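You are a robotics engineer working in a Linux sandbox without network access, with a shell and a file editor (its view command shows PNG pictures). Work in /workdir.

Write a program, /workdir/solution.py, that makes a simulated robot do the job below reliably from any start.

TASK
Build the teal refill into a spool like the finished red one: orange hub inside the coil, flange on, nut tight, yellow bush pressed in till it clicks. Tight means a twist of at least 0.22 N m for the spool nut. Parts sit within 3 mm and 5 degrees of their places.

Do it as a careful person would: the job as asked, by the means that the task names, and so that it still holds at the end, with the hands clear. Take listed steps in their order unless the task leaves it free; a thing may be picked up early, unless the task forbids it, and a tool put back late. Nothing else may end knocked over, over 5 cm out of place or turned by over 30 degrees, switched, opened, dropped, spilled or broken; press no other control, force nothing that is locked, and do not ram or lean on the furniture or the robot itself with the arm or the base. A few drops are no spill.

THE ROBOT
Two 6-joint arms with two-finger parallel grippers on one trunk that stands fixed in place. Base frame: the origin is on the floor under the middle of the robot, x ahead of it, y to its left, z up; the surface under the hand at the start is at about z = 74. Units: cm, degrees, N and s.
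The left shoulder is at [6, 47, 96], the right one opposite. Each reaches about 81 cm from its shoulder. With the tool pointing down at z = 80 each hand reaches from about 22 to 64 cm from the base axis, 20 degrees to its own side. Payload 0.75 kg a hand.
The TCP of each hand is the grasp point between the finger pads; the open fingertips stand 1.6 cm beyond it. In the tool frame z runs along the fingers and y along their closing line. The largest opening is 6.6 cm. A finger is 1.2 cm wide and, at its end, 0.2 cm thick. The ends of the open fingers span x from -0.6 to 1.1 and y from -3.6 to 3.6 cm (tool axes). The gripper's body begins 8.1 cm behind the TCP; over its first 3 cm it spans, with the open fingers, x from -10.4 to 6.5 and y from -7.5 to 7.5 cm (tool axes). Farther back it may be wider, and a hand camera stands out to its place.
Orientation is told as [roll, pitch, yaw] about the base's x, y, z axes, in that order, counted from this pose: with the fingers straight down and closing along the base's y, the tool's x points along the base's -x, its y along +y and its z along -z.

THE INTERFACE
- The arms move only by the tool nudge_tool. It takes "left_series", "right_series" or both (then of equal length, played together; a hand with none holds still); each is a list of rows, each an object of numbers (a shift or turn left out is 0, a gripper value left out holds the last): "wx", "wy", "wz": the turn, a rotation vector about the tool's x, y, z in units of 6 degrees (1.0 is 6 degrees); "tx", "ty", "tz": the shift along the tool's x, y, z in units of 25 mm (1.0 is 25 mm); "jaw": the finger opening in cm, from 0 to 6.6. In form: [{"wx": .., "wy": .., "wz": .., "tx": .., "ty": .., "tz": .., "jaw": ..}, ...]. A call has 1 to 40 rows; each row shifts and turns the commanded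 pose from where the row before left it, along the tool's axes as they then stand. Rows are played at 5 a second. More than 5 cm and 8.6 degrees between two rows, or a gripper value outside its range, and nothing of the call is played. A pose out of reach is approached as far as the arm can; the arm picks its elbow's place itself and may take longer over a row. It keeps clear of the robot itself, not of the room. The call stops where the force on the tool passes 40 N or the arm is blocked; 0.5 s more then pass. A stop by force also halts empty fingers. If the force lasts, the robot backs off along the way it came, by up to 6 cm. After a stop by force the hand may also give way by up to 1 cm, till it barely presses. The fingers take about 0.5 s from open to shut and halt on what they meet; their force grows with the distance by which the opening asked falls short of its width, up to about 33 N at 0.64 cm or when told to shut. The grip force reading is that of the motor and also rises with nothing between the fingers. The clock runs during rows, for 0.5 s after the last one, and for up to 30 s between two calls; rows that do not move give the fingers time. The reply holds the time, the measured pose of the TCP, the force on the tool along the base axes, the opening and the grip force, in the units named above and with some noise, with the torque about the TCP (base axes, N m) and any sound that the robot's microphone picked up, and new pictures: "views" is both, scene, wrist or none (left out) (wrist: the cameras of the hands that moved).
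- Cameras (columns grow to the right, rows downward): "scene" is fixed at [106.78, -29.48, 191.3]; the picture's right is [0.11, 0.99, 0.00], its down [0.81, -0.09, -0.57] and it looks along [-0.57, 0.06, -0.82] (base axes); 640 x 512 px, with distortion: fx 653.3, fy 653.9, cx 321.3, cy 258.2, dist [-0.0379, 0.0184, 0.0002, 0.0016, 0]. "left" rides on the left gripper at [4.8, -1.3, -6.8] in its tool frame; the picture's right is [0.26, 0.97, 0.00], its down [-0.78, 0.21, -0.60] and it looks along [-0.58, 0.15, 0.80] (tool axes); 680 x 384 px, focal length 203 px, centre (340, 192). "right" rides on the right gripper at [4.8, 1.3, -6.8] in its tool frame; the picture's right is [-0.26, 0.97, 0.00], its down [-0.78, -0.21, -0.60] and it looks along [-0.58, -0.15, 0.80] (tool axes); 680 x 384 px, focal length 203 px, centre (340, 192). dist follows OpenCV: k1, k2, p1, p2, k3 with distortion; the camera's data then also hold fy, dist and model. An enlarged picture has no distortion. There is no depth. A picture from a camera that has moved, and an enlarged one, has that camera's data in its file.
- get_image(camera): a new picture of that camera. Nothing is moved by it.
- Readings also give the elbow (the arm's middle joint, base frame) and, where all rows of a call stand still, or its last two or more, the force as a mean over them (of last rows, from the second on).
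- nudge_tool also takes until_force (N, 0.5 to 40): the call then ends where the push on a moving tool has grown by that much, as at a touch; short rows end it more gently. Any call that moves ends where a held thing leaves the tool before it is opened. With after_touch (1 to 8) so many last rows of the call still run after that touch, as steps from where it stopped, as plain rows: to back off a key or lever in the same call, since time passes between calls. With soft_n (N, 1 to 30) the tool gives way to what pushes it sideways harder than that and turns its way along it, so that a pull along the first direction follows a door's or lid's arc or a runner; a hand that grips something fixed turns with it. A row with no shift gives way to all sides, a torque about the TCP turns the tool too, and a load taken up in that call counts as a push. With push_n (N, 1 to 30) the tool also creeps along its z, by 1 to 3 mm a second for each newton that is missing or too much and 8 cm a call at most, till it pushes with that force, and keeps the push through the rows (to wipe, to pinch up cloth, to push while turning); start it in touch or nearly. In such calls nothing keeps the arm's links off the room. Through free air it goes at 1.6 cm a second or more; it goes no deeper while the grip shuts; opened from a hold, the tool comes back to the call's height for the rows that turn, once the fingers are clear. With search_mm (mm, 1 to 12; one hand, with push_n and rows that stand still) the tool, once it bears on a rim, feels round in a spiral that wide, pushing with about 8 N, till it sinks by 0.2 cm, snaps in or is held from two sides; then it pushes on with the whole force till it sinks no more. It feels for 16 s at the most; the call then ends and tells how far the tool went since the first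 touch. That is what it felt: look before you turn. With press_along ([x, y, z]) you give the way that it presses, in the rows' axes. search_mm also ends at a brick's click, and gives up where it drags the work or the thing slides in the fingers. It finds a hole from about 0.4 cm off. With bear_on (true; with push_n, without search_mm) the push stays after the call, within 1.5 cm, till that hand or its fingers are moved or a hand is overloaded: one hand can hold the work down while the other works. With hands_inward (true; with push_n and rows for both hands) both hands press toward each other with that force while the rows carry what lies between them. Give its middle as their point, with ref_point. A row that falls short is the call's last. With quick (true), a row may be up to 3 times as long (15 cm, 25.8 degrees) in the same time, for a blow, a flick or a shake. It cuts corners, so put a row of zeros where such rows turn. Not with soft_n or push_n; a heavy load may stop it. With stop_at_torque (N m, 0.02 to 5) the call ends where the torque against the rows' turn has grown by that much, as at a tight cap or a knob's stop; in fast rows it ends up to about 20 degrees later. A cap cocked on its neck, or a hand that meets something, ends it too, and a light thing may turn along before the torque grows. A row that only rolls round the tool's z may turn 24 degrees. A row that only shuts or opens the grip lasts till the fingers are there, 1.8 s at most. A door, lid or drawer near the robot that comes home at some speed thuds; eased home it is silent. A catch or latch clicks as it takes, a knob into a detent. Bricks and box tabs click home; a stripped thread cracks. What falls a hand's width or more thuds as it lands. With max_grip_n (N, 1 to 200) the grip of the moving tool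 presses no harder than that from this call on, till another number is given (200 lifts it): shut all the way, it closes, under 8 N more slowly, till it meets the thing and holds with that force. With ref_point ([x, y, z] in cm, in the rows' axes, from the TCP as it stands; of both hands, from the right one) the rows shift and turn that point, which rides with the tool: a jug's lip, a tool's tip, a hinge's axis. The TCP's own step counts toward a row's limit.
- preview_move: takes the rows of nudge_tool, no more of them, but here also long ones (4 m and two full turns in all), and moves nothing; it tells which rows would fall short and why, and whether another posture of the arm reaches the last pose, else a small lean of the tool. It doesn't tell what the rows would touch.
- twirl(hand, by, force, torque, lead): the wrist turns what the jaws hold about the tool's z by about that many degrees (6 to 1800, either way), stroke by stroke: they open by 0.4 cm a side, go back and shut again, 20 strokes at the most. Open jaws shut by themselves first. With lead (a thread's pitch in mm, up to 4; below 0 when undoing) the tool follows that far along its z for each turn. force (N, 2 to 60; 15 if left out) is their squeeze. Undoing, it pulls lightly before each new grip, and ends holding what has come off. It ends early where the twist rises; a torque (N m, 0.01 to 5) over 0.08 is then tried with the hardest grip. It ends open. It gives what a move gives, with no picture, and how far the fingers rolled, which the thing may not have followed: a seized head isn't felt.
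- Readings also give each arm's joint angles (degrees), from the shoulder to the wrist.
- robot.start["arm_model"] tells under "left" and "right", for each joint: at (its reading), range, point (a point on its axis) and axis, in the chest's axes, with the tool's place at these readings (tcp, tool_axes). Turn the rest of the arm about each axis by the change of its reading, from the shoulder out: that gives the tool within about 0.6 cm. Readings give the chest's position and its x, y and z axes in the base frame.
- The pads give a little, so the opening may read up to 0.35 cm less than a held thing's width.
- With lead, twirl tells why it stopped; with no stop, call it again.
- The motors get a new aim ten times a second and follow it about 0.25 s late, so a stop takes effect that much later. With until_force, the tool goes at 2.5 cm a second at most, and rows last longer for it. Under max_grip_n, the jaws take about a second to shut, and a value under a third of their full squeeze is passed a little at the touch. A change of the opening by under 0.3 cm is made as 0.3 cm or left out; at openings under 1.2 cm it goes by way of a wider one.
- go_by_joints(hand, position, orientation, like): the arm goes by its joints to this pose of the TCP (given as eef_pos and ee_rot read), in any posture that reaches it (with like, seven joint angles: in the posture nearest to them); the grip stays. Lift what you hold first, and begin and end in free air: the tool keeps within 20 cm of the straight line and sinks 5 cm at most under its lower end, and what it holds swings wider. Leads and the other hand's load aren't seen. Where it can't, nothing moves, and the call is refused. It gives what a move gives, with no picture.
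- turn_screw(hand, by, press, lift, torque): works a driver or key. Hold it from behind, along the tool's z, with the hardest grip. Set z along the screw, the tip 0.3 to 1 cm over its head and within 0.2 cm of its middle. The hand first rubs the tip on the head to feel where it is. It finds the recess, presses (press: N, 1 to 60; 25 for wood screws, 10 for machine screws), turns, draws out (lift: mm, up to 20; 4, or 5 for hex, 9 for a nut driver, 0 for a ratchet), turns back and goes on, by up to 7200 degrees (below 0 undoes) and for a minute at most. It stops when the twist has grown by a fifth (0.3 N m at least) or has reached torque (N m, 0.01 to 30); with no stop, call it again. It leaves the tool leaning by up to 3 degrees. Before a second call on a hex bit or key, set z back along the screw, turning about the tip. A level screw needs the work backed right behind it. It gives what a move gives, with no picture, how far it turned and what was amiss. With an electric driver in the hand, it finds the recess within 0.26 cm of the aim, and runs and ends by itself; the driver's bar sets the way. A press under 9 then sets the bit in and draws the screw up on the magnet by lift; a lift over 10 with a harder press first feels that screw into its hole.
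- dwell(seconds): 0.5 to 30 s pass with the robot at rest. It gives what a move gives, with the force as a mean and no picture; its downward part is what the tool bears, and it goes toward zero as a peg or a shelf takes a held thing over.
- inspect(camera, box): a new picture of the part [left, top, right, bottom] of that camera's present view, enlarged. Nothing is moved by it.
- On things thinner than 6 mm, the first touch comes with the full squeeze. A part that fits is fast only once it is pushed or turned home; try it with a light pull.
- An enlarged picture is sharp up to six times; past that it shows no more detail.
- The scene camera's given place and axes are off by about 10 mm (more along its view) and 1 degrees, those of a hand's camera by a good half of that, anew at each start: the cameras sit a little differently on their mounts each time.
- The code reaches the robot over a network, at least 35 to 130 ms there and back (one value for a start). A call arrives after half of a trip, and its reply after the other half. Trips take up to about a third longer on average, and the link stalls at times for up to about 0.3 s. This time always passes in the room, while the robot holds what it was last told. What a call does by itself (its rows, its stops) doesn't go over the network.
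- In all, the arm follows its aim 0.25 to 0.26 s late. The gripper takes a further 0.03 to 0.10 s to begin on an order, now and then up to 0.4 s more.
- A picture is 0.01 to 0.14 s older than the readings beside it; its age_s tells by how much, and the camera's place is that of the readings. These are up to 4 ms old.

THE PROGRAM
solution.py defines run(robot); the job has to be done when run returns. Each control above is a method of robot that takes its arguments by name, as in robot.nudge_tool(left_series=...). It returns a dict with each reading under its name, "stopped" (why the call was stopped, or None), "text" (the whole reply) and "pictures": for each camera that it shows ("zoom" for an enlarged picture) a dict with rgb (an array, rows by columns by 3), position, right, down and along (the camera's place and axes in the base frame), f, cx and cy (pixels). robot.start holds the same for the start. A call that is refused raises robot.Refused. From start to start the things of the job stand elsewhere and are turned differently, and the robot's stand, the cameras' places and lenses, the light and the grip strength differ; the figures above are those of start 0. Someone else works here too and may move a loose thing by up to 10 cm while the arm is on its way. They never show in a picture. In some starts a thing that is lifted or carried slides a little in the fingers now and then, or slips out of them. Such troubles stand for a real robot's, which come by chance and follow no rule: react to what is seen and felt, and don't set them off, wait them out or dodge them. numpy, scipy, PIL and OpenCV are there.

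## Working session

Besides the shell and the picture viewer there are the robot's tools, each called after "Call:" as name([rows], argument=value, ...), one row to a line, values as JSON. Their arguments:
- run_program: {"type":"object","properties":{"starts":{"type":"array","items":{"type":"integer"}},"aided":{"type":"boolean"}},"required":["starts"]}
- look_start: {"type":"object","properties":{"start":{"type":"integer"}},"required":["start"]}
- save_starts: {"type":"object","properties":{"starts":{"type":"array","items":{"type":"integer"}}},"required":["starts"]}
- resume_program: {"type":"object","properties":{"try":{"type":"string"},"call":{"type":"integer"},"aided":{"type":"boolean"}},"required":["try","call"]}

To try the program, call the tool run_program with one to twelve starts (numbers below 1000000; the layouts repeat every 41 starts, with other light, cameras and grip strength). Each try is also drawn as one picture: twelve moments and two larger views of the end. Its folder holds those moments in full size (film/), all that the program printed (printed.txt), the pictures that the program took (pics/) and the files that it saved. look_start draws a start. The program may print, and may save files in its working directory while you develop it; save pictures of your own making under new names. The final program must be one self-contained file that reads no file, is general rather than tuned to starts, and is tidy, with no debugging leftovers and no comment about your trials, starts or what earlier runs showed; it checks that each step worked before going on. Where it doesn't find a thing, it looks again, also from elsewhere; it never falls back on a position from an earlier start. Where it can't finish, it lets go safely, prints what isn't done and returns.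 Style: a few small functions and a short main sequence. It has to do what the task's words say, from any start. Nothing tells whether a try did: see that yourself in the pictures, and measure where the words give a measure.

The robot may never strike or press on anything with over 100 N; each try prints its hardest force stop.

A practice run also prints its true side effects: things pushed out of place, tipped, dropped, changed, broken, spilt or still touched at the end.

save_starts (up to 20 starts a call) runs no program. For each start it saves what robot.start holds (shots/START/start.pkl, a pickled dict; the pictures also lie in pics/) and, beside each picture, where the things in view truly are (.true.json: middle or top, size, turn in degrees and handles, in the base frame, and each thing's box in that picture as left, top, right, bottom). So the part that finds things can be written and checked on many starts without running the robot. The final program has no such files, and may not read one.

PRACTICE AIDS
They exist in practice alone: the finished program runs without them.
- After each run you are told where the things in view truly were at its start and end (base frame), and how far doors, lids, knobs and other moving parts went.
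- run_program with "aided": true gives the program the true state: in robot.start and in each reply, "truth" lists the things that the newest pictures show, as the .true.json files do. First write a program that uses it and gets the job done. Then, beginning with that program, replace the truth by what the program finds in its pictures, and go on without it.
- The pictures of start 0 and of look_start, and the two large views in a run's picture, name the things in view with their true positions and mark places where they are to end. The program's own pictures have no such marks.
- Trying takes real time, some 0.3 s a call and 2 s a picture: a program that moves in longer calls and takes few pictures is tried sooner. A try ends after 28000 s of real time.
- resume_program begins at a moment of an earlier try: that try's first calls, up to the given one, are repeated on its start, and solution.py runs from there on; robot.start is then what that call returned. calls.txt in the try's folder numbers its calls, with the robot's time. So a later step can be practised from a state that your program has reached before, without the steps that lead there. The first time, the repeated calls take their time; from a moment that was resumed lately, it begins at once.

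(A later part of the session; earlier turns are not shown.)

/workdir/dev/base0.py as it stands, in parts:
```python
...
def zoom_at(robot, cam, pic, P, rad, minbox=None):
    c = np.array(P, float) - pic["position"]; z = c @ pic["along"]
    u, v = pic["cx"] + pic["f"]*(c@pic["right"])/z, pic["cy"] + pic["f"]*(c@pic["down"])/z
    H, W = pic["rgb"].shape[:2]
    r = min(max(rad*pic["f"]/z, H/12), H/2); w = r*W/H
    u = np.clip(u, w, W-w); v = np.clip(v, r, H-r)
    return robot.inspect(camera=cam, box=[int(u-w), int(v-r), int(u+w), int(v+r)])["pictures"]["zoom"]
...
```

Call:
run_program(starts=[12,8], aided=true)

```text
start 12: the program ran to its end; ended at 68 s after 46 calls; force stops 0; side effects: none; picture: runs/005_start12/film.png
truly, at the start (base frame, cm): empty spool half middle [46.4, -32.2, 77.8], turned -72.0 degrees; teal refill coil middle [43.6, -9.9, 75.8], turned -50.0 degrees; orange hub middle [48.8, 7.2, 76.7], turned -88.0 degrees; top flange middle [49.1, -52.2, 74.9], turned 75.0 degrees; spool nut middle [41.5, 7.0, 75.1], turned -88.0 degrees; yellow bush middle [36.1, 6.8, 75.5], turned -88.0 degrees; purple parts tray middle [43.3, 7.0, 74.7], turned -88.0 degrees; finished red spool middle [68.9, -37.9, 78.3], turned -109.0 degrees
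truly, at the end (base frame, cm): empty spool half middle [46.4, -32.2, 77.8], turned -72.0 degrees; teal refill coil middle [43.6, -9.9, 75.8], turned -50.0 degrees; orange hub middle [48.8, 7.2, 76.7], turned -88.0 degrees; top flange middle [49.1, -52.2, 74.9], turned 75.0 degrees; spool nut middle [41.5, 7.0, 75.1], turned -88.0 degrees; yellow bush middle [36.1, 6.8, 75.5], turned -88.0 degrees; purple parts tray middle [43.3, 7.0, 74.7], turned -88.0 degrees; finished red spool middle [68.9, -37.9, 78.3], turned -109.0 degrees
.5] F[9.5, 9.0, -4.5] T[-0.29, 0.17, 0.07] gap 6.59 gf 0.1 q[44.5, 19.2, 0.0, 110.6, 0.7, 26.7, -0.6] stop=None
go[ 43.58 -33.23  92.  ] t47.2 p[43.15, -33.17, 91.72] r[1.0, -0.2, 20.2] F[-3.4, -0.6, -4.8] T[0.15, -0.22, -0.06] gap 6.59 gf 0.0 q[20.0, 12.4, 0.0, 101.9, 1.0, 65.6, -0.7] stop=None
look t48.2 p[43.14, -33.18, 91.75] r[0.9, -0.1, 20.2] F[-1.2, -1.3, -5.9] T[0.19, -0.26, -0.06] gap 6.59 gf 0.0 q[20.0, 12.4, 0.0, 101.8, 1.0, 65.7, -0.7] stop=None
go[39.51  9.24 94.  ] t50.2 p[39.48, 9.28, 93.37] r[0.0, 0.9, -48.4] F[11.5, -15.3, 0.4] T[0.31, 0.09, -0.01] gap 6.59 gf 0.1 q[48.4, 32.5, 0.0, 66.6, 0.0, 81.8, -0.1] stop=None
look t51.2 p[39.47, 9.28, 93.36] r[0.0, 0.9, -48.4] F[12.5, -13.5, 0.2] T[0.29, 0.17, 0.03] gap 6.59 gf 0.1 q[48.4, 32.5, 0.0, 66.7, 0.0, 81.7, -0.1] stop=None
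go[39.51  9.24 86.  ] t52.3 p[39.79, 9.09, 87.39] r[0.1, -1.3, -48.5] F[1.1, -0.6, 4.2] T[0.18, 0.25, 0.03] gap 6.59 gf 0.0 q[48.3, 34.8, 0.0, 74.4, -0.1, 69.6, -0.1] stop=None
look t53.3 p[39.8, 9.06, 87.3] r[0.1, -1.3, -48.5] F[1.2, -1.3, 4.5] T[0.2, 0.25, 0.02] gap 6.59 gf 0.0 q[48.3, 34.9, 0.0, 74.4, -0.1, 69.4, -0.1] stop=None
go[38.18 10.74 86.  ] t54.5 p[38.02, 10.98, 84.88] r[-0.3, -18.5, -48.2] F[8.4, -9.1, -4.5] T[0.13, 0.15, 0.04] gap 6.59 gf 0.1 q[48.2, 23.4, 0.0, 101.9, 0.4, 36.2, -0.3] stop=None
look t55.5 p[37.97, 10.97, 84.89] r[-0.3, -18.6, -48.2] F[8.5, -9.8, -5.0] T[0.24, 0.2, 0.02] gap 6.59 gf 0.0 q[48.3, 23.3, 0.0, 102.1, 0.4, 36.0, -0.3] stop=None
go[39.51  9.24 88.  ] t57.8 p[39.5, 9.33, 88.95] r[1.1, -0.8, -108.0] F[-9.5, 11.3, 0.5] T[-0.31, -0.15, 0.04] gap 6.59 gf 0.1 q[48.3, 33.0, 0.0, 74.5, 0.1, 71.2, -59.7] stop=None
look t58.8 p[39.51, 9.32, 88.96] r[1.1, -0.8, -108.0] F[-8.5, 10.3, -0.6] T[-0.27, -0.16, 0.05] gap 6.59 gf 0.1 q[48.3, 33.0, 0.0, 74.4, 0.1, 71.2, -59.7] stop=None
go[39.51  9.24 88.  ] t63.0 p[39.4, 9.15, 88.06] r[0.4, -0.2, 10.8] F[-7.1, 6.7, 1.0] T[-0.06, 0.07, 0.04] gap 6.59 gf 0.0 q[48.7, 34.8, 0.0, 73.1, -0.3, 72.4, 59.6] stop=None
look t64.0 p[39.41, 9.15, 88.05] r[0.4, -0.2, 10.8] F[-7.5, 7.6, 1.0] T[-0.08, 0.03, 0.04] gap 6.59 gf 0.1 q[48.7, 34.8, 0.0, 73.0, -0.3, 72.4, 59.6] stop=None
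go[39.19 -3.23 88.  ] t66.7 p[39.39, -3.05, 88.06] r[0.3, -29.5, -56.0] F[-3.2, 5.4, 3.1] T[0.29, 0.13, -0.01] gap 6.59 gf 0.1 q[56.4, 36.2, 0.0, 75.9, -0.7, 38.4, 0.9] stop=None
look t67.7 p[39.38, -3.12, 88.05] r[0.2, -29.7, -56.0] F[-4.2, 5.4, 2.6] T[0.28, 0.09, -0.03] gap 6.59 gf 0.1 q[56.4, 36.2, 0.0, 75.9, -0.6, 38.2, 0.8] stop=None

start 8: the program ran to its end; ended at 71 s after 46 calls; force stops 0; side effects: none; picture: runs/005_start8/film.png
truly, at the start (base frame, cm): empty spool half middle [43.4, -27.1, 77.8], turned -173.0 degrees; teal refill coil middle [38.3, -7.7, 75.8], turned -101.0 degrees; orange hub middle [48.2, 7.2, 76.7], turned -89.0 degrees; top flange middle [46.1, -52.2, 74.9], turned -1.0 degrees; spool nut middle [40.9, 7.1, 75.1], turned -89.0 degrees; yellow bush middle [35.5, 7.0, 75.5], turned -89.0 degrees; purple parts tray middle [42.7, 7.1, 74.7], turned -89.0 degrees; finished red spool middle [66.3, -38.8, 78.3], turned -81.0 degrees
truly, at the end (base frame, cm): empty spool half middle [43.4, -27.1, 77.8], turned -173.0 degrees; teal refill coil middle [38.3, -7.7, 75.8], turned -101.0 degrees; orange hub middle [48.2, 7.2, 76.7], turned -89.0 degrees; top flange middle [46.1, -52.2, 74.9], turned -1.0 degrees; spool nut middle [40.9, 7.1, 75.1], turned -89.0 degrees; yellow bush middle [35.5, 7.0, 75.5], turned -89.0 degrees; purple parts tray middle [42.7, 7.1, 74.7], turned -89.0 degrees; finished red spool middle [66.3, -38.8, 78.3], turned -81.0 degrees
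.2, -23.4, 50.6] F[7.2, 10.1, -5.1] T[-0.31, 0.13, 0.05] gap 6.6 gf 0.2 q[50.5, 16.2, 0.0, 115.1, 0.5, 25.3, -0.6] stop=None
go[ 40.75 -28.51  92.  ] t50.1 p[40.45, -28.55, 91.96] r[0.8, -0.6, 27.8] F[-4.9, -1.6, -4.3] T[0.21, -0.18, -0.03] gap 6.6 gf 0.1 q[27.8, 11.0, 0.0, 103.4, 0.8, 65.0, -0.4] stop=None
look t51.1 p[40.46, -28.54, 92.0] r[0.8, -0.6, 27.8] F[-3.3, -2.5, -4.8] T[0.2, -0.26, -0.02] gap 6.6 gf 0.1 q[27.8, 11.0, 0.0, 103.3, 0.8, 65.1, -0.4] stop=None
go[38.92  9.36 94.  ] t53.2 p[38.84, 9.16, 94.27] r[0.0, -0.6, -48.8] F[4.3, -5.4, 3.6] T[0.13, 0.13, 0.02] gap 6.6 gf 0.1 q[49.0, 30.3, 0.0, 68.7, 0.0, 80.5, 0.2] stop=None
look t54.2 p[38.83, 9.18, 94.22] r[0.0, -0.6, -48.8] F[4.3, -5.4, 4.4] T[0.16, 0.2, 0.02] gap 6.6 gf 0.1 q[49.0, 30.3, 0.0, 68.8, 0.0, 80.4, 0.2] stop=None
go[38.92  9.36 86.  ] t55.5 p[38.98, 9.27, 86.4] r[-0.1, -0.2, -48.9] F[1.4, -2.2, 4.1] T[0.12, 0.16, 0.03] gap 6.6 gf 0.1 q[48.8, 34.9, 0.0, 76.2, 0.1, 68.7, -0.2] stop=None
look t56.5 p[38.96, 9.29, 86.26] r[-0.1, -0.1, -48.9] F[-0.2, 0.7, 3.8] T[0.08, 0.16, 0.05] gap 6.6 gf 0.0 q[48.8, 35.0, 0.0, 76.3, 0.1, 68.6, -0.2] stop=None
go[37.61 10.86 86.  ] t57.7 p[37.61, 11.01, 84.91] r[0.1, -18.4, -49.1] F[9.6, -10.6, -5.4] T[0.03, 0.12, 0.09] gap 6.6 gf 0.0 q[48.7, 22.9, 0.0, 102.6, 0.1, 36.1, -0.5] stop=None
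look t58.8 p[37.58, 11.04, 84.9] r[0.1, -18.5, -49.1] F[9.1, -11.0, -3.8] T[0.17, 0.2, 0.02] gap 6.6 gf 0.0 q[48.7, 22.8, 0.0, 102.8, 0.1, 35.9, -0.5] stop=None
go[38.92  9.36 88.  ] t61.2 p[38.82, 9.59, 88.86] r[0.8, -0.6, -108.1] F[-10.7, 11.6, -1.4] T[-0.21, -0.07, 0.05] gap 6.6 gf 0.1 q[48.7, 32.0, 0.0, 76.4, 0.1, 70.7, -59.4] stop=None
look t62.2 p[38.87, 9.54, 88.89] r[0.8, -0.5, -108.4] F[-10.2, 12.2, -1.6] T[-0.13, -0.23, 0.0] gap 6.6 gf 0.0 q[48.7, 32.2, 0.0, 76.0, 0.0, 70.9, -59.7] stop=None
go[38.92  9.36 88.  ] t66.5 p[38.93, 9.4, 87.99] r[-0.1, -0.1, 10.8] F[-8.3, 8.8, 0.4] T[0.02, -0.03, -0.02] gap 6.6 gf 0.1 q[48.8, 33.6, 0.0, 75.3, -0.1, 71.0, 59.6] stop=None
look t67.5 p[38.94, 9.39, 87.99] r[-0.1, -0.2, 10.8] F[-7.2, 8.0, 0.0] T[0.03, -0.03, -0.03] gap 6.6 gf 0.1 q[48.8, 33.6, 0.0, 75.3, -0.1, 71.0, 59.6] stop=None
go[34.23 -0.81 88.  ] t70.3 p[34.49, -0.8, 87.03] r[0.0, -29.1, -59.1] F[8.8, -13.9, -3.7] T[0.17, 0.03, -0.03] gap 6.6 gf 0.1 q[59.2, 29.2, 0.0, 90.4, -0.1, 31.3, 0.2] stop=None
look t71.4 p[34.46, -0.8, 87.0] r[-0.1, -29.2, -59.0] F[8.2, -13.7, -3.2] T[0.25, 0.06, -0.03] gap 6.6 gf 0.1 q[59.2, 29.2, 0.0, 90.5, 0.0, 31.2, 0.2] stop=None
```

```bash
cd /workdir && mkdir -p src && cat > src/a_head.py <<'EOF'
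"""Builds the teal refill into a spool: coil, hub, flange, nut and bush go onto the spool half in that order.

Lengths are in cm. A pose is a 4 x 4 matrix; a part's frame has its origin in the middle of its underside.
"""
import cv2
import numpy as np
from scipy.spatial.transform import Rotation

UP = np.array([0.0, 0.0, 1.0])
TOOL_DOWN = np.diag([-1.0, 1.0, -1.0])
TABLE_Z = 74.0


class Trouble(Exception):
    """A step that could not be done."""


def make_pose(position=(0, 0, 0), rotation=np.eye(3)):
    pose = np.eye(4)
    pose[:3, :3], pose[:3, 3] = rotation, position
    return pose


def turn(rotvec):
    return Rotation.from_rotvec(rotvec).as_matrix()


def apply(pose, points):
    return np.asarray(points, float) @ pose[:3, :3].T + pose[:3, 3]


def unit(v):
    return v / (np.linalg.norm(v, axis=-1, keepdims=True) + 1e-12)


def swing(a, b):
    """The smallest rotation vector that takes direction a to direction b."""
    axis = np.cross(unit(a), unit(b))
    return unit(axis) * np.arctan2(np.linalg.norm(axis), unit(a) @ unit(b))


def angle(a, b):
    return np.degrees(np.linalg.norm(swing(a, b)))


inv = np.linalg.inv

EOF
cat > src/b_vision.py <<'EOF'

# ---------------------------------------------------------------- shapes

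class Shape:
    """A turned part: the rings (r, z) that show as edges and the tubes (r in, r out, z0, z1) it is made of."""

    def __init__(self, rings, tubes, walls=(), lobes=None):
        self.rings, self.tubes, self.walls, self.lobes = list(rings), list(tubes), list(walls), lobes
        self.radius = max(r for r, _ in self.rings + list(lobes or []))
        self.height = max(tube[3] for tube in self.tubes)

    def hides(self, points, eye, slack=0.04):
        """Which points (in the part's frame) the part hides from the eye."""
        hidden, ray = np.zeros(len(points), bool), eye - points
        rise = np.where(np.abs(ray[:, 2]) < 1e-6, 1e-6, ray[:, 2])
        nearest = -(points[:, :2] * ray[:, :2]).sum(1) / ((ray[:, :2] ** 2).sum(1) + 1e-9)
        for inner, outer, low, high in self.tubes:
            ends = np.sort(np.clip((np.array([[low + slack], [high - slack]]) - points[:, 2]) / rise, 0, 1), axis=0)
            at = np.vstack([ends, np.clip(nearest, *ends)])
            radii = np.linalg.norm(points[:, :2] + at[..., None] * ray[:, :2], axis=2)
            hidden |= (ends[1] > ends[0]) & (radii[2] < outer - slack) & (radii[:2].max(0) > inner + slack)
        return hidden

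    def outline(self, eye):
        """Points and tangents of the edges that the eye sees, in the part's frame."""
        points, tangents = [], []
        for r, z in self.rings:
            a = np.linspace(0, 2 * np.pi, int(40 + 14 * r), endpoint=False)
            points.append(np.c_[r * np.cos(a), r * np.sin(a), np.full(len(a), z)])
            tangents.append(np.c_[-np.sin(a), np.cos(a), 0 * a])
        for r, low, high in self.walls:
            if np.hypot(*eye[:2]) > 1.1 * r:
                for sign in (-1, 1):
                    a = np.arctan2(eye[1], eye[0]) + sign * np.arccos(r / np.hypot(*eye[:2]))
                    z = np.linspace(low, high, int(5 + 3 * (high - low)))[1:-1]
                    points.append(np.c_[np.full((len(z), 2), [r * np.cos(a), r * np.sin(a)]), z])
                    tangents.append(np.tile(UP, (len(z), 1)))
        for r, z in self.lobes or []:
            a = np.arange(17) * np.pi / 8
            corners = np.c_[np.cos(a), np.sin(a), 0 * a] * np.resize([r, NUT_VALLEY], 17)[:, None] + z * UP
            for share in (0.2, 0.35, 0.5, 0.65, 0.8):
                points.append(corners[:-1] + share * np.diff(corners, axis=0))
                tangents.append(unit(np.diff(corners, axis=0)))
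        points, tangents = np.vstack(points), np.vstack(tangents)
        seen = ~self.hides(points, eye)
        return points[seen], tangents[seen]


NUT_VALLEY = 1.96
SHAPES = {
    "half": Shape([(7, 0.4), (0.735, 7.6), (2.65, 0.4)], [(0, 7, 0, 0.4), (0, 2.6, 0.4, 0.85), (0.735, 1.1, 0.8, 7.5)],
                  [(1.1, 1.0, 7.2)]),
    "coil": Shape([(6.18, 3.6), (6.15, 0), (2.7, 3.62), (2.7, 0)], [(2.7, 6.15, 0, 3.6)]),
    "hub": Shape([(2.62, 3), (2.62, 0), (1.7, 3), (1.7, 4.6), (1.15, 4.6)], [(1.15, 2.62, 0, 3), (1.15, 1.7, 2.9, 4.6)],
                 [(2.62, 0, 3), (1.7, 3, 4.6)]),
    "flange": Shape([(7, 0.4), (2.5, 0.4), (2.5, 1.73), (1.75, 1.73)], [(1.75, 7, 0, 0.4), (1.75, 2.5, 0.3, 1.73)]),
    "nut": Shape([(1.125, 1.4), (1.125, 0)], [(1.125, 2.1, 0, 1.4)], lobes=[(2.3, 1.4), (2.3, 0)]),
    "bush": Shape([(1.25, 2), (1.25, 1), (0.4, 2)], [(0.4, 1.25, 1, 2), (0, 0.7, 0, 1.1)], [(1.25, 1, 2)]),
}


# ---------------------------------------------------------------- pictures

class Picture:
    """A picture with its camera. The pose's axes are the picture's right, its down and the line of sight."""

    def __init__(self, data, pose=None):
        axes = Rotation.from_matrix(np.c_[data["right"], data["down"], data["along"]]).as_matrix()
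        self.pose = make_pose(data["position"], axes) if pose is None else pose
        self.rgb = np.asarray(data["rgb"])
        self.size = np.array(self.rgb.shape[1::-1])
        self.f, self.centre = data["f"], np.array([data["cx"], data["cy"]], float) - 0.5
        self.k1, self.k2 = data.get("dist", (0, 0))[:2]
        self.tone = cv2.GaussianBlur(16 * np.sqrt(self.rgb.astype(np.float32) + 8), (0, 0), 0.9)
        self.covered = np.zeros(self.rgb.shape[:2], np.uint8)

    @property
    def eye(self):
        return self.pose[:3, 3]

    def project(self, points):
        local = (points - self.eye) @ self.pose[:3, :3]
        flat = local[..., :2] / np.maximum(local[..., 2:], 0.05)
        r2 = np.minimum((flat ** 2).sum(-1, keepdims=True), 1)
        return self.centre + self.f * flat * (1 + self.k1 * r2 + self.k2 * r2 ** 2)

    def on_level(self, pixels, z):
        """Where the rays through these pixels meet the level z."""
        flat = (np.asarray(pixels, float) - self.centre) / self.f
        r2 = (flat ** 2).sum(-1, keepdims=True)
        flat = flat / (1 + self.k1 * r2 + self.k2 * r2 ** 2)
        rays = np.concatenate([flat, np.ones_like(r2)], -1) @ self.pose[:3, :3].T
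        return self.eye + rays * (z - self.eye[2]) / np.minimum(rays[..., 2:], -1e-3)

    def shows(self, pixels, margin=3):
        inside = ((pixels > margin) & (pixels < self.size - 1 - margin)).all(-1)
        column, row = np.clip(pixels, 0, self.size - 1).astype(int).T
        return inside & (self.covered[row, column] == 0)

    def cover(self, corners):
        """Marks the hull of these points as not to be looked at."""
        hull = cv2.convexHull(np.clip(self.project(corners), -9000, 9000).astype(np.int32))
        cv2.fillConvexPoly(self.covered, hull, 1)

    def edges(self, pixels, normals, width):
        """Offset and strength of the best edge within width pixels along each normal."""
        steps = np.arange(-width - 1, width + 1.01, 0.5)
        across = normals[:, ::-1] * [-1, 1]
        profile = 0
        for side in (-1.5, 0, 1.5):
            at = ((pixels + side * across)[:, None] + steps[:, None] * normals[:, None]).astype(np.float32)
            profile = profile + cv2.remap(self.tone, at[..., 0], at[..., 1], cv2.INTER_LINEAR,
                                          borderMode=cv2.BORDER_REPLICATE) / 3
        slope = np.linalg.norm(profile[:, 2:] - profile[:, :-2], axis=2)
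        before, here, after = slope[:, :-2], slope[:, 1:-1], slope[:, 2:]
        merit = ((here >= before) & (here > after)) * np.sqrt(here) * np.exp(-(steps[2:-2] / width) ** 2)
        pick = np.arange(len(pixels)), merit.argmax(1)
        fine = 0.25 * (before - after)[pick] / np.minimum((before - 2 * here + after)[pick], -1e-6)
        return steps[2:-2][pick[1]] + np.clip(fine, -0.25, 0.25), here[pick] * (merit[pick] > 0)

    def edge_maps(self, shrink):
        """For eight directions, how much each place of the shrunken picture looks like an edge across it."""
        small = cv2.resize(self.tone, None, fx=1 / shrink, fy=1 / shrink, interpolation=cv2.INTER_AREA)
        gx, gy = cv2.Sobel(small, cv2.CV_32F, 1, 0) / 8, cv2.Sobel(small, cv2.CV_32F, 0, 1) / 8
        slopes = [np.linalg.norm(gx * np.cos(a) + gy * np.sin(a), axis=2) for a in np.arange(8) * np.pi / 8]
        maps = []
        for k in range(8):
            clear = np.maximum(slopes[k] - 2 * slopes[(k + 4) % 8], 0).astype(np.float32)
            maps.append(np.pad(cv2.GaussianBlur(clear / (clear + 6), (0, 0), 0.9), 1))
        return np.array(maps)


class Fit:
    """A pose that was fitted to a picture, with the share of its edges that were found and their number."""

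    def __init__(self, pose, share=0.0, count=0, spread=None):
        self.pose, self.share, self.count, self.spread = pose, share, count, spread

    @property
    def position(self):
        return self.pose[:3, 3]


def visible_outline(picture, shape, pose, blockers):
    """The part's edge points that the picture shows: in its frame, as pixels, and the edges' normals."""
    points, tangents = shape.outline(apply(inv(pose), picture.eye))
    world = apply(pose, points)
    pixels = picture.project(world)
    keep = picture.shows(pixels)
    for other, other_pose in blockers:
        keep &= ~other.hides(apply(inv(other_pose), world), apply(inv(other_pose), picture.eye), -0.05)
    along = unit(picture.project(apply(pose, points + 0.01 * tangents)) - pixels)
    return points[keep], pixels[keep], along[keep, ::-1] * [1, -1]


def refine(picture, shape, pose, sigma, blockers=(), widths=(5, 3, 2, 1.5), expected=None):
    """Fits the shape's edges to the picture's. sigma: how far (x, y, z in cm, tilt in degrees) it may be off."""
    expected = pose if expected is None else expected
    stiffness = 1 / np.r_[sigma[:3], np.radians([sigma[3], sigma[3], 30 if shape.lobes else 0.1])] ** 2
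    for width in widths:
        points, pixels, normals = visible_outline(picture, shape, pose, blockers)
        if len(points) < 12:
            return Fit(pose)
        offset, strength = picture.edges(pixels, normals, width)
        targets, trust = pixels + offset[:, None] * normals, strength ** 2 / (strength ** 2 + 16)
        for _ in range(4):
            world = apply(pose, points)
            now = picture.project(world)
            miss = ((targets - now) * normals).sum(1)
            slope = np.stack([((picture.project(world + 1e-3 * e) - now) * normals).sum(1) for e in np.eye(3)], 1) * 1e3
            jacobian = np.c_[slope, np.cross(world - pose[:3, 3], slope)]
            weight = trust / (1 + (miss / (0.25 * width)) ** 2) ** 2
            normal = jacobian.T @ (weight[:, None] * jacobian) + np.diag(stiffness)
            back = np.r_[expected[:3, 3] - pose[:3, 3], swing(pose[:3, 2], expected[:3, 2])]
            step = np.linalg.solve(normal, jacobian.T @ (weight * miss) + stiffness * back)
            pose = make_pose(pose[:3, 3] + step[:3], turn(step[3:]) @ pose[:3, :3])
    found = (np.abs(miss) < 0.7) & (strength > 3)
    return Fit(pose, found.mean(), int(found.sum()), np.sqrt(np.diag(inv(normal))))


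def candidates(picture, shape, pose, reach, depth, blockers, count=4):
    """The poses within reach (cm, across the view) and depth (cm, along it) whose edges match best."""
    sight = pose[:3, 3] - picture.eye
    distance = np.linalg.norm(sight)
    zoom = picture.f / max(sight @ picture.pose[:3, 2], 1.0)
    shrink = max(1.0, reach * zoom / 22, shape.radius * zoom / 45)
    maps, step = picture.edge_maps(shrink), 1.4 * shrink / zoom
    grid = np.arange(-np.ceil(reach / step), np.ceil(reach / step) + 1) * step / distance
    first = unit(np.cross(sight, picture.pose[:3, 1]))
    swings = turn((grid[:, None, None] * first + grid[:, None] * np.cross(unit(sight), first)).reshape(-1, 3))
    levels = int(np.ceil(depth * shape.radius / distance / step))
    scored = []
    for spin in np.radians([0, 11.25, 22.5, 33.75] if shape.lobes else [0]):
        spun = pose @ make_pose(rotation=turn(spin * UP))
        points, _, normals = visible_outline(picture, shape, spun, blockers)
        if len(points) < 12:
            continue
        thin = slice(None, None, 1 + len(points) // 160)
        bins = np.round(np.arctan2(normals[thin, 1], normals[thin, 0]) / np.pi * 8).astype(int) % 8
        for farther in np.arange(-levels, levels + 1) * depth / max(levels, 1):
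            moved = make_pose(sight * (1 + farther / distance), spun[:3, :3])
            world = apply(moved, points[thin]) @ swings.transpose(0, 2, 1) + picture.eye
            at = np.clip((picture.project(world) + 0.5) / shrink + 1, 0, np.array(maps.shape[:0:-1]) - 1).astype(int)
            score = maps[bins, at[..., 1], at[..., 0]].mean(1)
            scored += [(score[k], make_pose(picture.eye, swings[k]) @ moved) for k in np.argsort(-score)[:12]]
    best = []
    for _, candidate in sorted(scored, key=lambda entry: -entry[0]):
        if len(best) < count and all(np.linalg.norm(candidate[:3, 3] - other[:3, 3]) > 2.5 * step for other in best):
            best.append(candidate)
    return best, shrink


def locate(picture, shape, pose, reach, depth, tilt, blockers=()):
    """Finds the shape near an expected pose."""
    starts, shrink = candidates(picture, shape, pose, reach, depth, blockers)
    widths = [w for w in (3 * shrink, 2 * shrink, 1.3 * shrink) if w > 3] + [3, 2, 1.5]
    sigma = [max(reach, depth)] * 3 + [tilt]
    fits = [refine(picture, shape, start, sigma, blockers, widths, make_pose(start[:3, 3], pose[:3, :3]))
            for start in starts]
    return max(fits, key=lambda fit: fit.share * fit.count, default=Fit(pose))

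EOF
cat > dev/util.py <<'EOF'
import json,pickle,glob,os,sys,time,cv2,numpy as np
np.set_printoptions(suppress=True,linewidth=200,precision=2)
def lib(*names):
    g={}
    for f in sorted(glob.glob('/workdir/src/*.py')):
        if os.path.basename(f)[0] in names[0]: exec(compile(open(f).read(),f,'exec'),g)
    return g
def load(base):
    base=base[:-4] if base.endswith('.png') else base
    c=json.load(open(base+'.json')); c={k:(np.array(v) if isinstance(v,list) else v) for k,v in c.items()}
    c['rgb']=cv2.imread(base+'.png')[:,:,::-1].copy(); return c
def dots(im,uv,col=(0,255,0),r=10):
    for u,v in uv: cv2.circle(im,(int(u*16),int(v*16)),r,col,-1,cv2.LINE_AA,4)
def show(ims,cols,sc=1.0,out='/workdir/dev/z.png'):
    ims=[cv2.resize(i,None,fx=sc,fy=sc,interpolation=cv2.INTER_AREA) for i in ims]
    W=max(i.shape[1] for i in ims); rows=[]
    for k in range(0,len(ims),cols):
        r=ims[k:k+cols]; H=max(i.shape[0] for i in r); o=np.zeros((H,W*cols,3),np.uint8)
        for j,i in enumerate(r): o[:i.shape[0],j*W:j*W+i.shape[1]]=i
        rows.append(o)
    cv2.imwrite(out,np.vstack(rows)[:,:,::-1])
def true_things(log0):
    return {t['name'].split()[-1]:t for t in log0}
EOF
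cat > dev/t_kin.py <<'EOF'
from util import *
globals().update(lib('ab'))
run=sys.argv[1]; s=int(run.split('start')[-1])
T={t['name'].split()[-1]:t for t in json.load(open(f'shots/{s}/pics/000_scene.true.json'))['things']}
files=[f for f in sorted(glob.glob(run+'/pics/*.png')) if '000_' not in f]
log=[o for t,o in pickle.load(open(run+'/log.pkl','rb')) if t=='look']
ims=[];data=[]
for f,o in zip(files,log):
    pic=Picture(load(f)); im=pic.rgb.copy(); line=os.path.basename(f); fits={}
    for n,sh in SHAPES.items():
        P=make_pose([*T[n]['centre'][:2],T[n]['foot_top_z'][0]])
        pts=visible_outline(pic,sh,P,())[0]
        d=np.linalg.norm(P[:3,3]-pic.eye)
        if len(pts)<80 or d>36: continue
        t=time.time(); F=locate(pic,sh,P,0.6+0.13*d,2.0,5); t=time.time()-t
        dots(im,visible_outline(pic,sh,F.pose,())[1],(0,255,0) if F.share>.5 else (255,0,0))
        line+=' | %s %.2f %d dp%s ax%s'%(n,F.share,F.count,(F.position-P[:3,3]).round(1),np.degrees(swing(UP,F.pose[:3,2]))[:2].round(1))
        fits[n]=(F.pose,F.share,F.count,P)
    if len(sys.argv)>2: print(line)
    ims.append(im); data.append((f,o,fits))
pickle.dump(data,open(run+'/fits.pkl','wb'))
show(ims,4,0.7)
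EOF
time python3 dev/t_kin.py runs/005_start8 v
```

```text
002_right.png | half 0.79 223 dp[-1.  -0.9  0.4] ax[-0.6  1.7]
004_right.png | half 0.96 269 dp[-0.9 -0.9  0.3] ax[-0.8  1.4] | coil 0.77 219 dp[-1.6 -1.   0.1] ax[-0.8  1.2] | flange 0.85 257 dp[ 0.1 -0.7  0.5] ax[-0.8  1.2]
007_right.png | half 0.91 248 dp[-0.7 -0.8  0.3] ax[-0.9  1.2] | coil 0.47 113 dp[-1.5 -0.8  0.1] ax[-0.7  1.7] | flange 0.91 192 dp[ 0.2 -0.5  0.6] ax[-0.9  1.4]
009_right.png | half 0.91 252 dp[-0.9 -0.8  0.3] ax[-0.8  1.3] | coil 0.57 162 dp[-1.7 -0.9  0.1] ax[-0.7  1.2] | flange 0.87 274 dp[ 0.  -0.6  0.5] ax[-0.7  1.2]
011_right.png | half 0.80 226 dp[-1.  -0.9  0.4] ax[-0.4  1.4]
014_right.png | half 0.78 214 dp[ 0.4 -0.8  0.4] ax[-0.6  0.3] | coil 0.91 257 dp[-0.4 -0.8 -0. ] ax[-0.1 -0.3]
017_right.png | half 0.96 257 dp[-0.2 -1.1  0.4] ax[-0.8  0.7] | coil 0.39 112 dp[-1.  -1.3  0.1] ax[-0.   0.3]
019_right.png | half 0.85 227 dp[-1.1 -0.4  0.4] ax[-0.2  1.7]
022_right.png | half 0.91 251 dp[-1.   0.3  0.4] ax[0.3 1.5]
025_right.png | half 0.85 225 dp[-0.9 -0.9  0. ] ax[-1.3  1.2] | coil 0.78 217 dp[-1.6 -1.  -0.4] ax[-1.5  0.9] | flange 0.85 230 dp[-0.  -0.7  0.5] ax[-1.3  0.9]
027_right.png | half 0.75 166 dp[-0.8 -1.1 -0.2] ax[-1.8  0.9] | coil 0.92 188 dp[-1.3 -1.2 -0.9] ax[-2.   0.7] | flange 0.89 101 dp[-0.1 -0.9  0.5] ax[-1.8  0.8]
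030_right.png | flange 0.81 250 dp[-1.1 -0.   0.3] ax[-0.   1.5]
032_right.png | flange 0.85 263 dp[-1.  -0.1  0.3] ax[0.  1.5]
035_right.png | half 0.80 175 dp[ 0.3 -0.9  0.6] ax[-1.1  1. ] | coil 0.72 198 dp[-0.5 -1.1  0.3] ax[-0.9  0.8] | hub 0.93 270 dp[-1.  -0.5 -0.2] ax[-0.5  1.6] | nut 0.81 150 dp[-0.9 -0.5 -0.6] ax[0.2 0.6] | bush 0.59 86 dp[ 5.6  2.3 -4.4] ax[1.1 0.1]
037_right.png | half 0.88 86 dp[ 0.3 -0.8  0.8] ax[-1.3  1.2] | coil 0.71 190 dp[-0.4 -1.1  0.4] ax[-1.4  1.1] | hub 0.87 250 dp[-0.9 -0.5 -0.1] ax[-1.3  1.1] | nut 0.73 133 dp[-0.7 -0.3 -0.4] ax[0.1 0.5] | bush 0.46 67 dp[ 4.5 -1.6  1.6] ax[ 1.8 -0.6]
039_right.png | half 0.96 79 dp[ 0.2 -1.   0.5] ax[-1.7  0.4] | coil 0.81 224 dp[-0.4 -1.2 -0.1] ax[-1.7  1.2] | hub 0.82 239 dp[-0.5 -0.4 -0.8] ax[-1.   0.2] | nut 0.73 126 dp[-0.4 -0.3 -1. ] ax[-0.4  1.4] | bush 0.63 92 dp[ 4.6 -1.7  0.4] ax[ 0.3 -4. ]
042_right.png | half 0.95 262 dp[-0.9 -0.8  0.3] ax[-0.8  1.4] | coil 0.68 193 dp[-1.6 -1.   0.1] ax[-0.7  0.9] | flange 0.86 271 dp[ 0.1 -0.7  0.5] ax[-0.8  1.2]
045_left.png | coil 0.48 138 dp[-0.1  0.5 -2.1] ax[-0.6 -0.6] | hub 0.60 179 dp[ 0.7  0.4 -0.8] ax[ 1.7 -2.9] | nut 0.83 155 dp[ 0.5  0.8 -1. ] ax[0.9 1.6] | bush 0.51 72 dp[0.5 1.1 0.8] ax[-1.1 -1.1]
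047_left.png | coil 0.26 74 dp[-0.3  0.4 -1.9] ax[ 1.1 -0.6] | hub 0.66 188 dp[ 0.6  0.1 -0.9] ax[ 1.4 -2.3] | nut 0.89 164 dp[ 0.7  0.4 -1.5] ax[ 0.3 -2.6] | bush 0.66 92 dp[ 0.6  0.5 -1.1] ax[-6.5 -2.4]
049_left.png | coil 0.32 83 dp[-0.2  0.2 -1.8] ax[ 0.9 -1.2] | hub 0.70 202 dp[ 0.6 -0.2 -0.9] ax[ 1.3 -2.5] | nut 0.84 154 dp[ 0.9 -0.1 -1.8] ax[-0.5 -3.1] | bush 0.62 90 dp[ 0.4  0.7 -0.8] ax[ 0.6 -1.6]
052_left.png | coil 0.70 198 dp[-0.7 -0.2 -2.1] ax[-0.8  0.2] | hub 0.59 172 dp[ 0.2 -0.1 -0.9] ax[ 0.7 -1.8] | nut 0.71 133 dp[ 0.2  0.2 -1.1] ax[-0.6 -0.3] | bush 0.56 80 dp[ 0.2  0.7 -0.6] ax[-0.8 -1. ]
055_left.png | coil 0.72 89 dp[-0.6  1.3 -1.5] ax[2.9 2.1] | hub 0.61 176 dp[ 0.5  0.7 -0.9] ax[ 2.3 -2.3] | nut 0.78 145 dp[ 0.4  1.  -1.1] ax[ 0.4 -1.6] | bush 0.67 93 dp[ 0.4  1.2 -0.9] ax[-0.7 -1.3]
057_left.png | coil 0.67 188 dp[ 0.6  0.2 -1.3] ax[ 3.8 -0.6] | hub 0.62 179 dp[ 1.2 -0.3 -0.2] ax[ 2.5 -2.7] | nut 0.86 133 dp[ 1.6  0.1 -0.9] ax[ 1.9 -3.5]
real	0m9.154s
user	0m8.745s
sys	0m0.514s
```

View /workdir/dev/z.png

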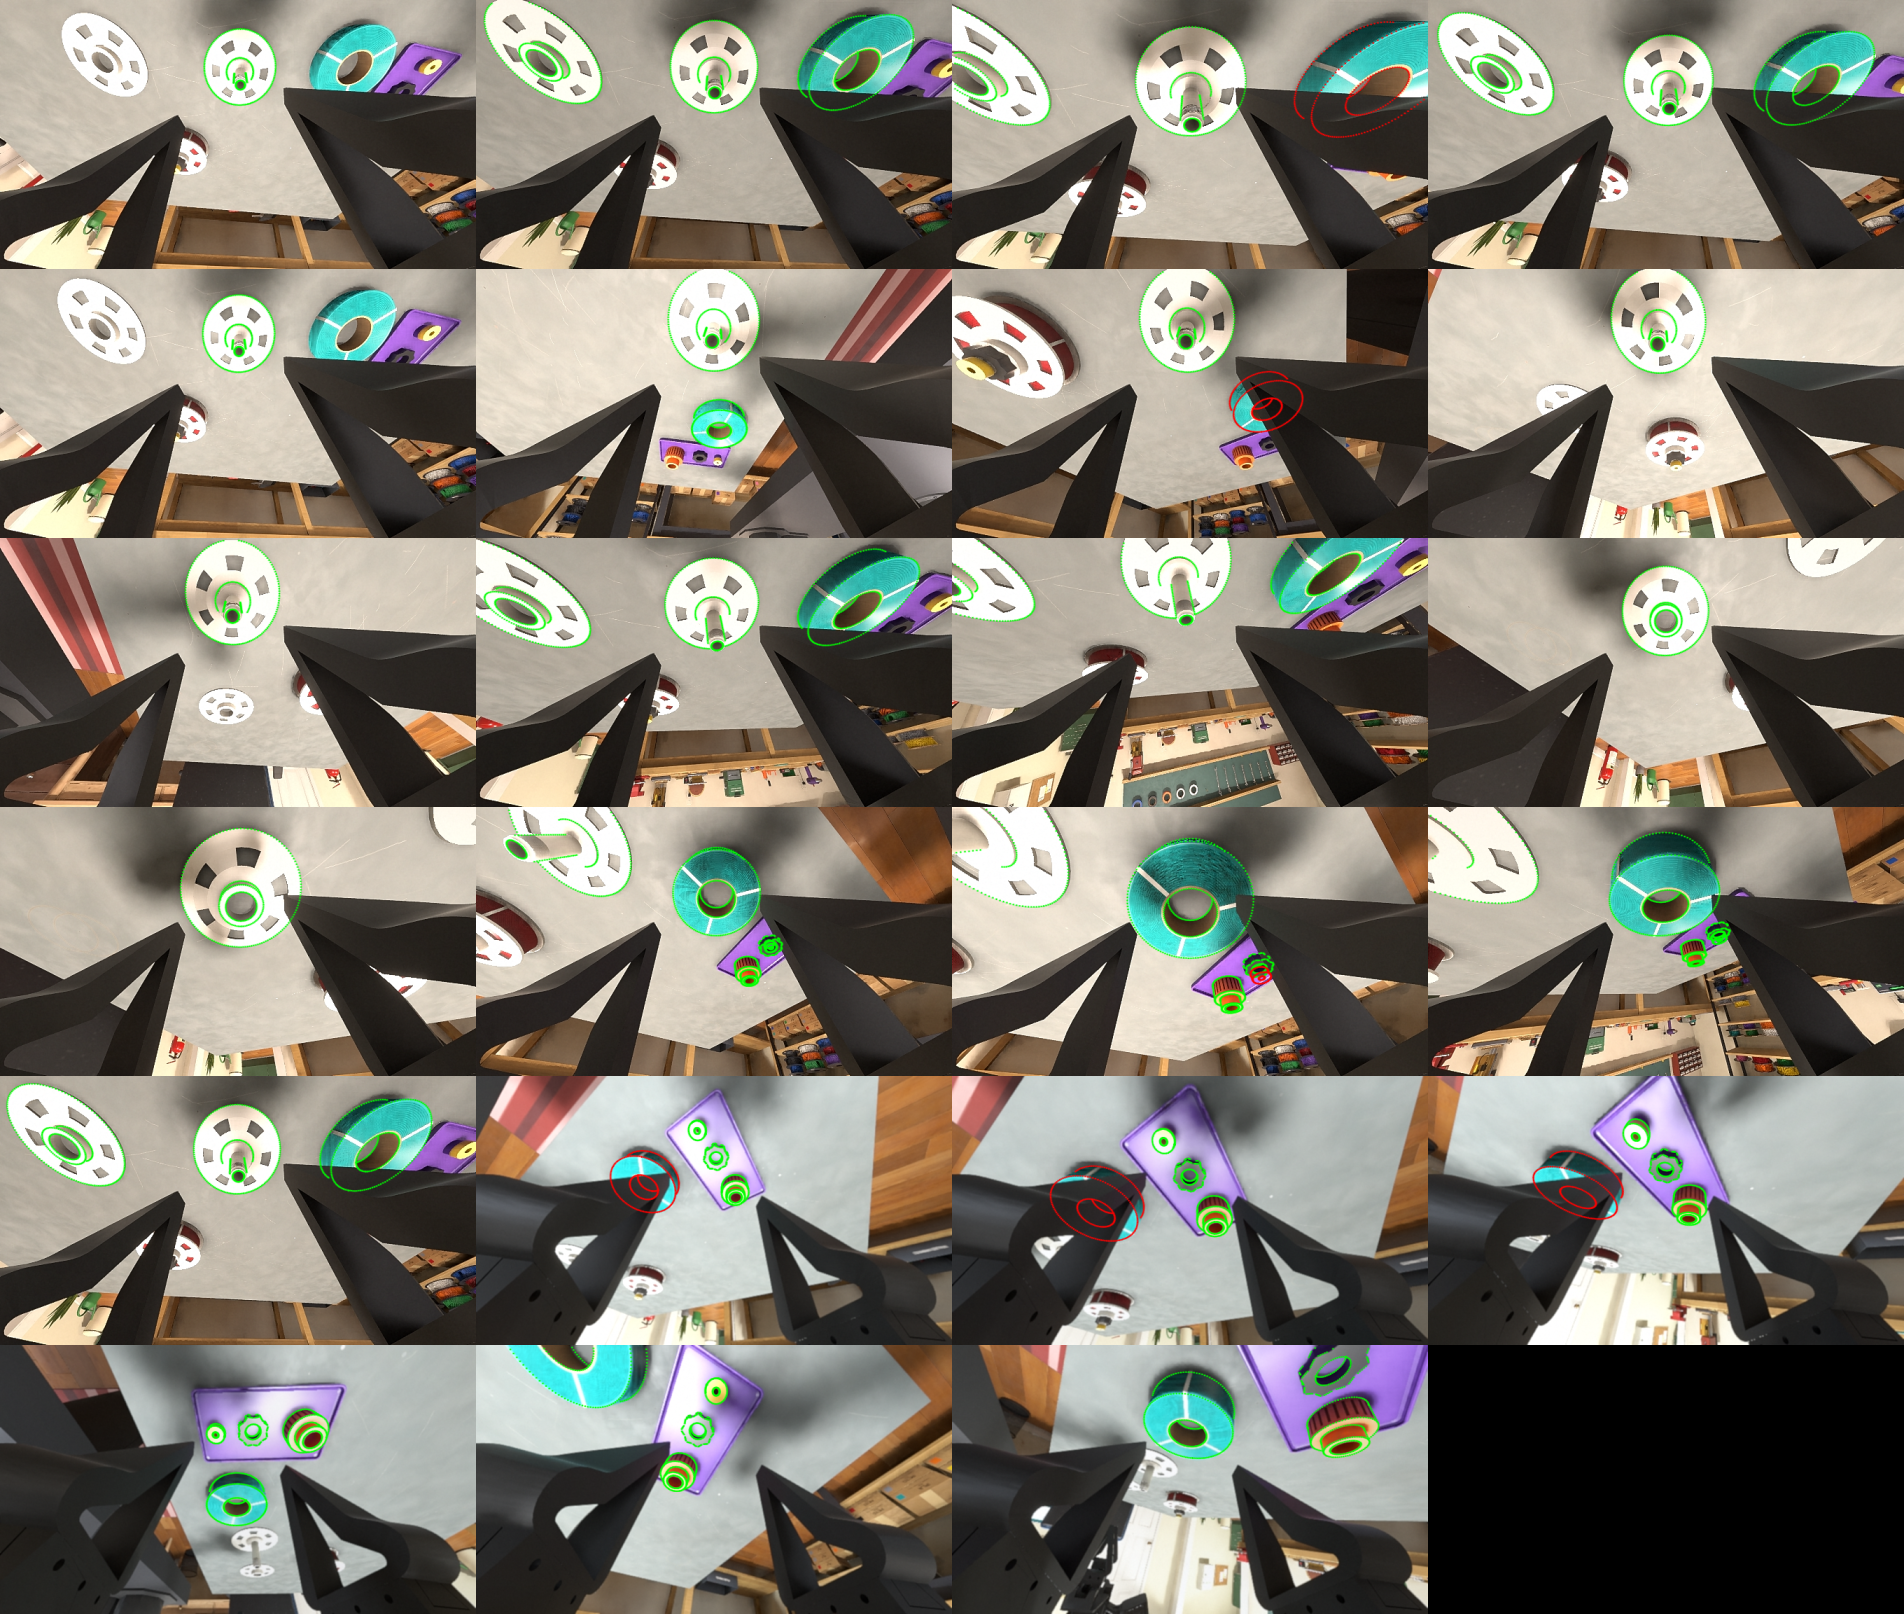

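```bash
cd /workdir && python3 dev/t_kin.py runs/005_start12 && cat > dev/t_kin2.py <<'EOF'
from util import *
globals().update(lib('ab'))
from scipy.optimize import least_squares
run=sys.argv[1]; s=int(run.split('start')[-1])
am=pickle.load(open(f'shots/{s}/start.pkl','rb'))['arm_model']['right']
J=[0,1,3,4,5,6]
at=np.radians(am['at'])[J]; pt=np.array(am['point'])[J]+[0,0,96]; ax=unit(np.array(am['axis'])[J])
home=make_pose(np.array(am['tcp'])+[0,0,96],Rotation.from_matrix(np.array(am['tool_axes']).T).as_matrix())
def fk(q):
    T=np.eye(4); P=[];A=[]
    for i in range(6):
        P.append(apply(T,pt[i]));A.append(T[:3,:3]@ax[i])
        R=turn(ax[i]*(q[i]-at[i])); T=T@make_pose(pt[i]-R@pt[i],R)
    return T@home,np.array(P),np.array(A)
def grav(q):
    T,P,A=fk(q)
    m=[((P[1]+P[2])/2,.8,1),((P[2]+P[4])/2,.6,2),(apply(T,[-2,0,-11]),.8,5)]
    return np.array([sum(A[j]@np.cross(c-P[j],[0,0,-9.8*k])/100 for c,k,last in m if j<=last) for j in range(6)])
obs=[]
for f,o,fits in pickle.load(open(run+'/fits.pkl','rb')):
    if 'right' not in f: continue
    pic=Picture(load(f)); q=np.radians(o['right_joint angles'])[J]
    Tr=make_pose(o['right_eef_pos'],Rotation.from_euler('xyz',o['right_ee_rot'],degrees=True).as_matrix()@TOOL_DOWN)
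    T0,P,A=fk(q)
    F=np.array(o['right_ft_force']);M=np.array(o['right_ft_torque']); tau=(A*(np.cross(T0[:3,3]-P,F)/100+M)).sum(1)
    if len(sys.argv)>2: print((T0[:3,3]-Tr[:3,3]).round(2),(inv(Tr)@pic.pose)[:3,3].round(2),tau.round(2),grav(q).round(2))
    for n,(pose,sh,c,P) in fits.items():
        if n in('half','flange','coil') and sh>.7 and c>160: obs.append((q,Tr,pic.pose,inv(pic.pose)@pose,P,n,f,tau))
def res(x,mode):
    r=[]
    for q,Tr,C,L,P,n,f,tau in obs:
        g=grav(q)
        dq=x[:6]+(mode>0)*x[12:18]*g+(mode>1)*x[18:24]*np.tanh(g/0.03)+(mode>2)*x[24:30]*tau
        T=Tr@inv(fk(q)[0])@fk(q+dq)[0]
        W=T@inv(Tr)@C@make_pose(x[6:9],turn(x[9:12]))@L
        r.append(np.r_[W[:3,3]-P[:3,3],np.degrees(swing(UP,W[:3,2]))[:2]*0.3])
    return np.array(r)
for mode in range(4):
    sg=np.r_[[.04]*6,[.5]*3,[.01]*3,[.01,.005,.005,.03,.03,.03],[.01]*6,[.005]*6]
    r=least_squares(lambda x:np.r_[res(x,mode).ravel()/.05,x/sg],np.zeros(30),loss='soft_l1')
    e=res(r.x,mode); x=r.x
    print(mode,'rms',np.sqrt((e**2).mean(0)).round(3),'off',np.degrees(x[:6]).round(1),'mount',x[6:9].round(2),np.degrees(x[9:12]).round(1),'compl',np.degrees(x[12:18]).round(2),'play',np.degrees(x[18:24]).round(2),'fr',np.degrees(x[24:30]).round(2))
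EOF
python3 dev/t_kin2.py runs/005_start8 v; python3 dev/t_kin2.py runs/005_start12
```

```text
[ 0.01 -0.   -0.  ] [ 4.76  1.25 -6.78] [0.16 1.06 3.48 0.22 2.18 0.06] [ 0.    5.08  3.3   0.    0.15 -0.  ]
[ 0.01 -0.03 -0.05] [ 4.78  1.22 -6.74] [ 0.3  -1.87 -1.84  0.04 -0.13 -0.04] [ 0.    5.25  3.14  0.    0.16 -0.  ]
[ 0.07 -0.04  0.04] [ 4.77  1.2  -6.76] [ 0.   -1.57 -1.13  0.09  0.16  0.04] [ 0.    5.4   2.83 -0.    0.16  0.  ]
[-0.01 -0.01 -0.01] [ 4.81  1.28 -6.77] [ 0.05  2.37  1.13 -0.06 -0.62 -0.05] [ 0.    5.26  3.04 -0.    0.14  0.  ]
[-0.02  0.02  0.01] [ 4.8   1.27 -6.78] [-0.16  2.05  1.29 -0.   -0.46  0.01] [0.   5.09 3.31 0.   0.16 0.  ]
[-0.   -0.02  0.03] [ 4.76  1.28 -6.78] [ 0.53  0.63  3.37  0.12  2.12 -0.02] [ 0.    5.5   3.04 -0.15  0.01 -0.  ]
[-0.02  0.03 -0.01] [ 4.77  1.26 -6.79] [0.03 0.54 3.43 0.1  1.91 0.02] [ 0.    5.69  3.12 -0.1   0.11  0.  ]
[-0.02  0.04  0.03] [ 4.76  1.22 -6.76] [-0.1  -0.78 -1.99 -0.15 -0.82 -0.06] [0.   5.69 3.12 0.1  0.11 0.  ]
[0.   0.01 0.01] [ 4.77  1.24 -6.76] [ 0.03 -0.03 -1.78 -0.16 -1.5  -0.09] [ 0.    5.57  3.    0.14 -0.   -0.  ]
[ 0.02 -0.01 -0.01] [ 4.78  1.24 -6.81] [ 0.32  0.22 -3.24  0.02 -1.76 -0.05] [0.   4.14 3.01 0.   0.33 0.  ]
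[-0.03 -0.03 -0.04] [ 4.79  1.2  -6.8 ] [ 0.05  1.21 -1.69  0.05 -1.05  0.03] [ 0.    3.56  2.98 -0.    0.49  0.  ]
[ 0.01 -0.05  0.02] [ 4.77  1.23 -6.76] [-0.2   0.75  3.42 -0.06  1.64  0.02] [ 0.    4.87  3.08 -0.01  0.16  0.  ]
[-0.    0.   -0.04] [ 4.76  1.19 -6.77] [-0.23 -1.63 -1.7   0.02 -0.19  0.02] [ 0.    5.2   2.69 -0.    0.16  0.  ]
[ 0.03 -0.02  0.02] [ 4.78  1.28 -6.76] [-0.04  1.45  4.26 -0.08  2.38  0.  ] [ 0.    6.61  3.24  0.01  0.14 -0.  ]
[-0.02  0.05  0.  ] [ 4.76  1.27 -6.74] [-0.03 -2.38 -1.74 -0.13 -0.1  -0.03] [ 0.    6.81  3.05  0.    0.16 -0.  ]
[0.03 0.   0.02] [ 4.78  1.28 -6.77] [ 0.43  1.24 -2.84 -0.03 -1.54 -0.08] [ 0.    5.34  2.85 -0.    0.42  0.  ]
[ 0.04  0.01 -0.01] [ 4.78  1.26 -6.76] [-0.27  1.72  2.32 -0.08  0.5   0.02] [ 0.    5.15  3.11 -0.01  0.16  0.  ]
0 rms [0.03 0.07 0.07 0.05 0.08] off [ 0.3 -0.3  0.3 -0.3 -0.8  2.5] mount [0.35 0.06 0.64] [-0.6  0.4  0.4] compl [0. 0. 0. 0. 0. 0.] play [0. 0. 0. 0. 0. 0.] fr [0. 0. 0. 0. 0. 0.]
1 rms [0.03 0.06 0.06 0.05 0.08] off [ 0.3 -0.3  0.3 -0.3 -0.9  2.5] mount [0.35 0.11 0.56] [-0.6  0.4  0.4] compl [-0.    0.02  0.03  0.08 -0.34 -0.02] play [0. 0. 0. 0. 0. 0.] fr [0. 0. 0. 0. 0. 0.]
2 rms [0.03 0.06 0.06 0.05 0.08] off [ 0.3 -0.2  0.3 -0.3 -0.9  2.5] mount [0.35 0.11 0.57] [-0.6  0.4  0.4] compl [ 0.    0.01  0.03 -0.38 -0.33 -0.01] play [ 0.   -0.02  0.02  0.08  0.02 -0.04] fr [0. 0. 0. 0. 0. 0.]
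3 rms [0.03 0.06 0.06 0.05 0.08] off [ 0.3 -0.2  0.4 -0.3 -0.9  2.5] mount [0.34 0.12 0.57] [-0.6  0.4  0.4] compl [ 0.    0.01  0.   -0.55 -0.31  0.  ] play [-0.   -0.01  0.02  0.11  0.03  0.  ] fr [-0.1  -0.    0.    0.1   0.    0.02]
0 rms [0.08 0.15 0.12 0.06 0.08] off [ 0.5 -1.4  1.7 -0.4 -2.4  2.1] mount [ 0.17 -0.17  1.22] [-0.6 -0.4 -0.1] compl [0. 0. 0. 0. 0. 0.] play [0. 0. 0. 0. 0. 0.] fr [0. 0. 0. 0. 0. 0.]
1 rms [0.07 0.15 0.08 0.06 0.08] off [ 0.5 -1.5  1.6 -0.5 -2.8  2.1] mount [ 0.17 -0.    0.98] [-0.5 -0.4 -0.1] compl [-0.    0.06  0.09 -0.53 -0.86  0.01] play [0. 0. 0. 0. 0. 0.] fr [0. 0. 0. 0. 0. 0.]
2 rms [0.06 0.15 0.08 0.06 0.08] off [ 0.5 -1.4  1.6 -0.4 -2.8  2.1] mount [0.17 0.01 1.  ] [-0.6 -0.4 -0.1] compl [ 0.    0.06  0.08 -1.42 -0.85  0.02] play [-0.   -0.08  0.08  0.21  0.11  0.08] fr [0. 0. 0. 0. 0. 0.]
3 rms [0.06 0.15 0.08 0.06 0.08] off [ 0.5 -1.3  1.7 -0.4 -2.8  2. ] mount [ 0.16 -0.    1.  ] [-0.7 -0.4 -0.1] compl [ 0.    0.05  0.   -0.88 -0.65  0.01] play [ 0.   -0.07  0.09  0.17  0.12  0.02] fr [ 0.09 -0.02  0.02 -0.02 -0.02 -0.02]
```

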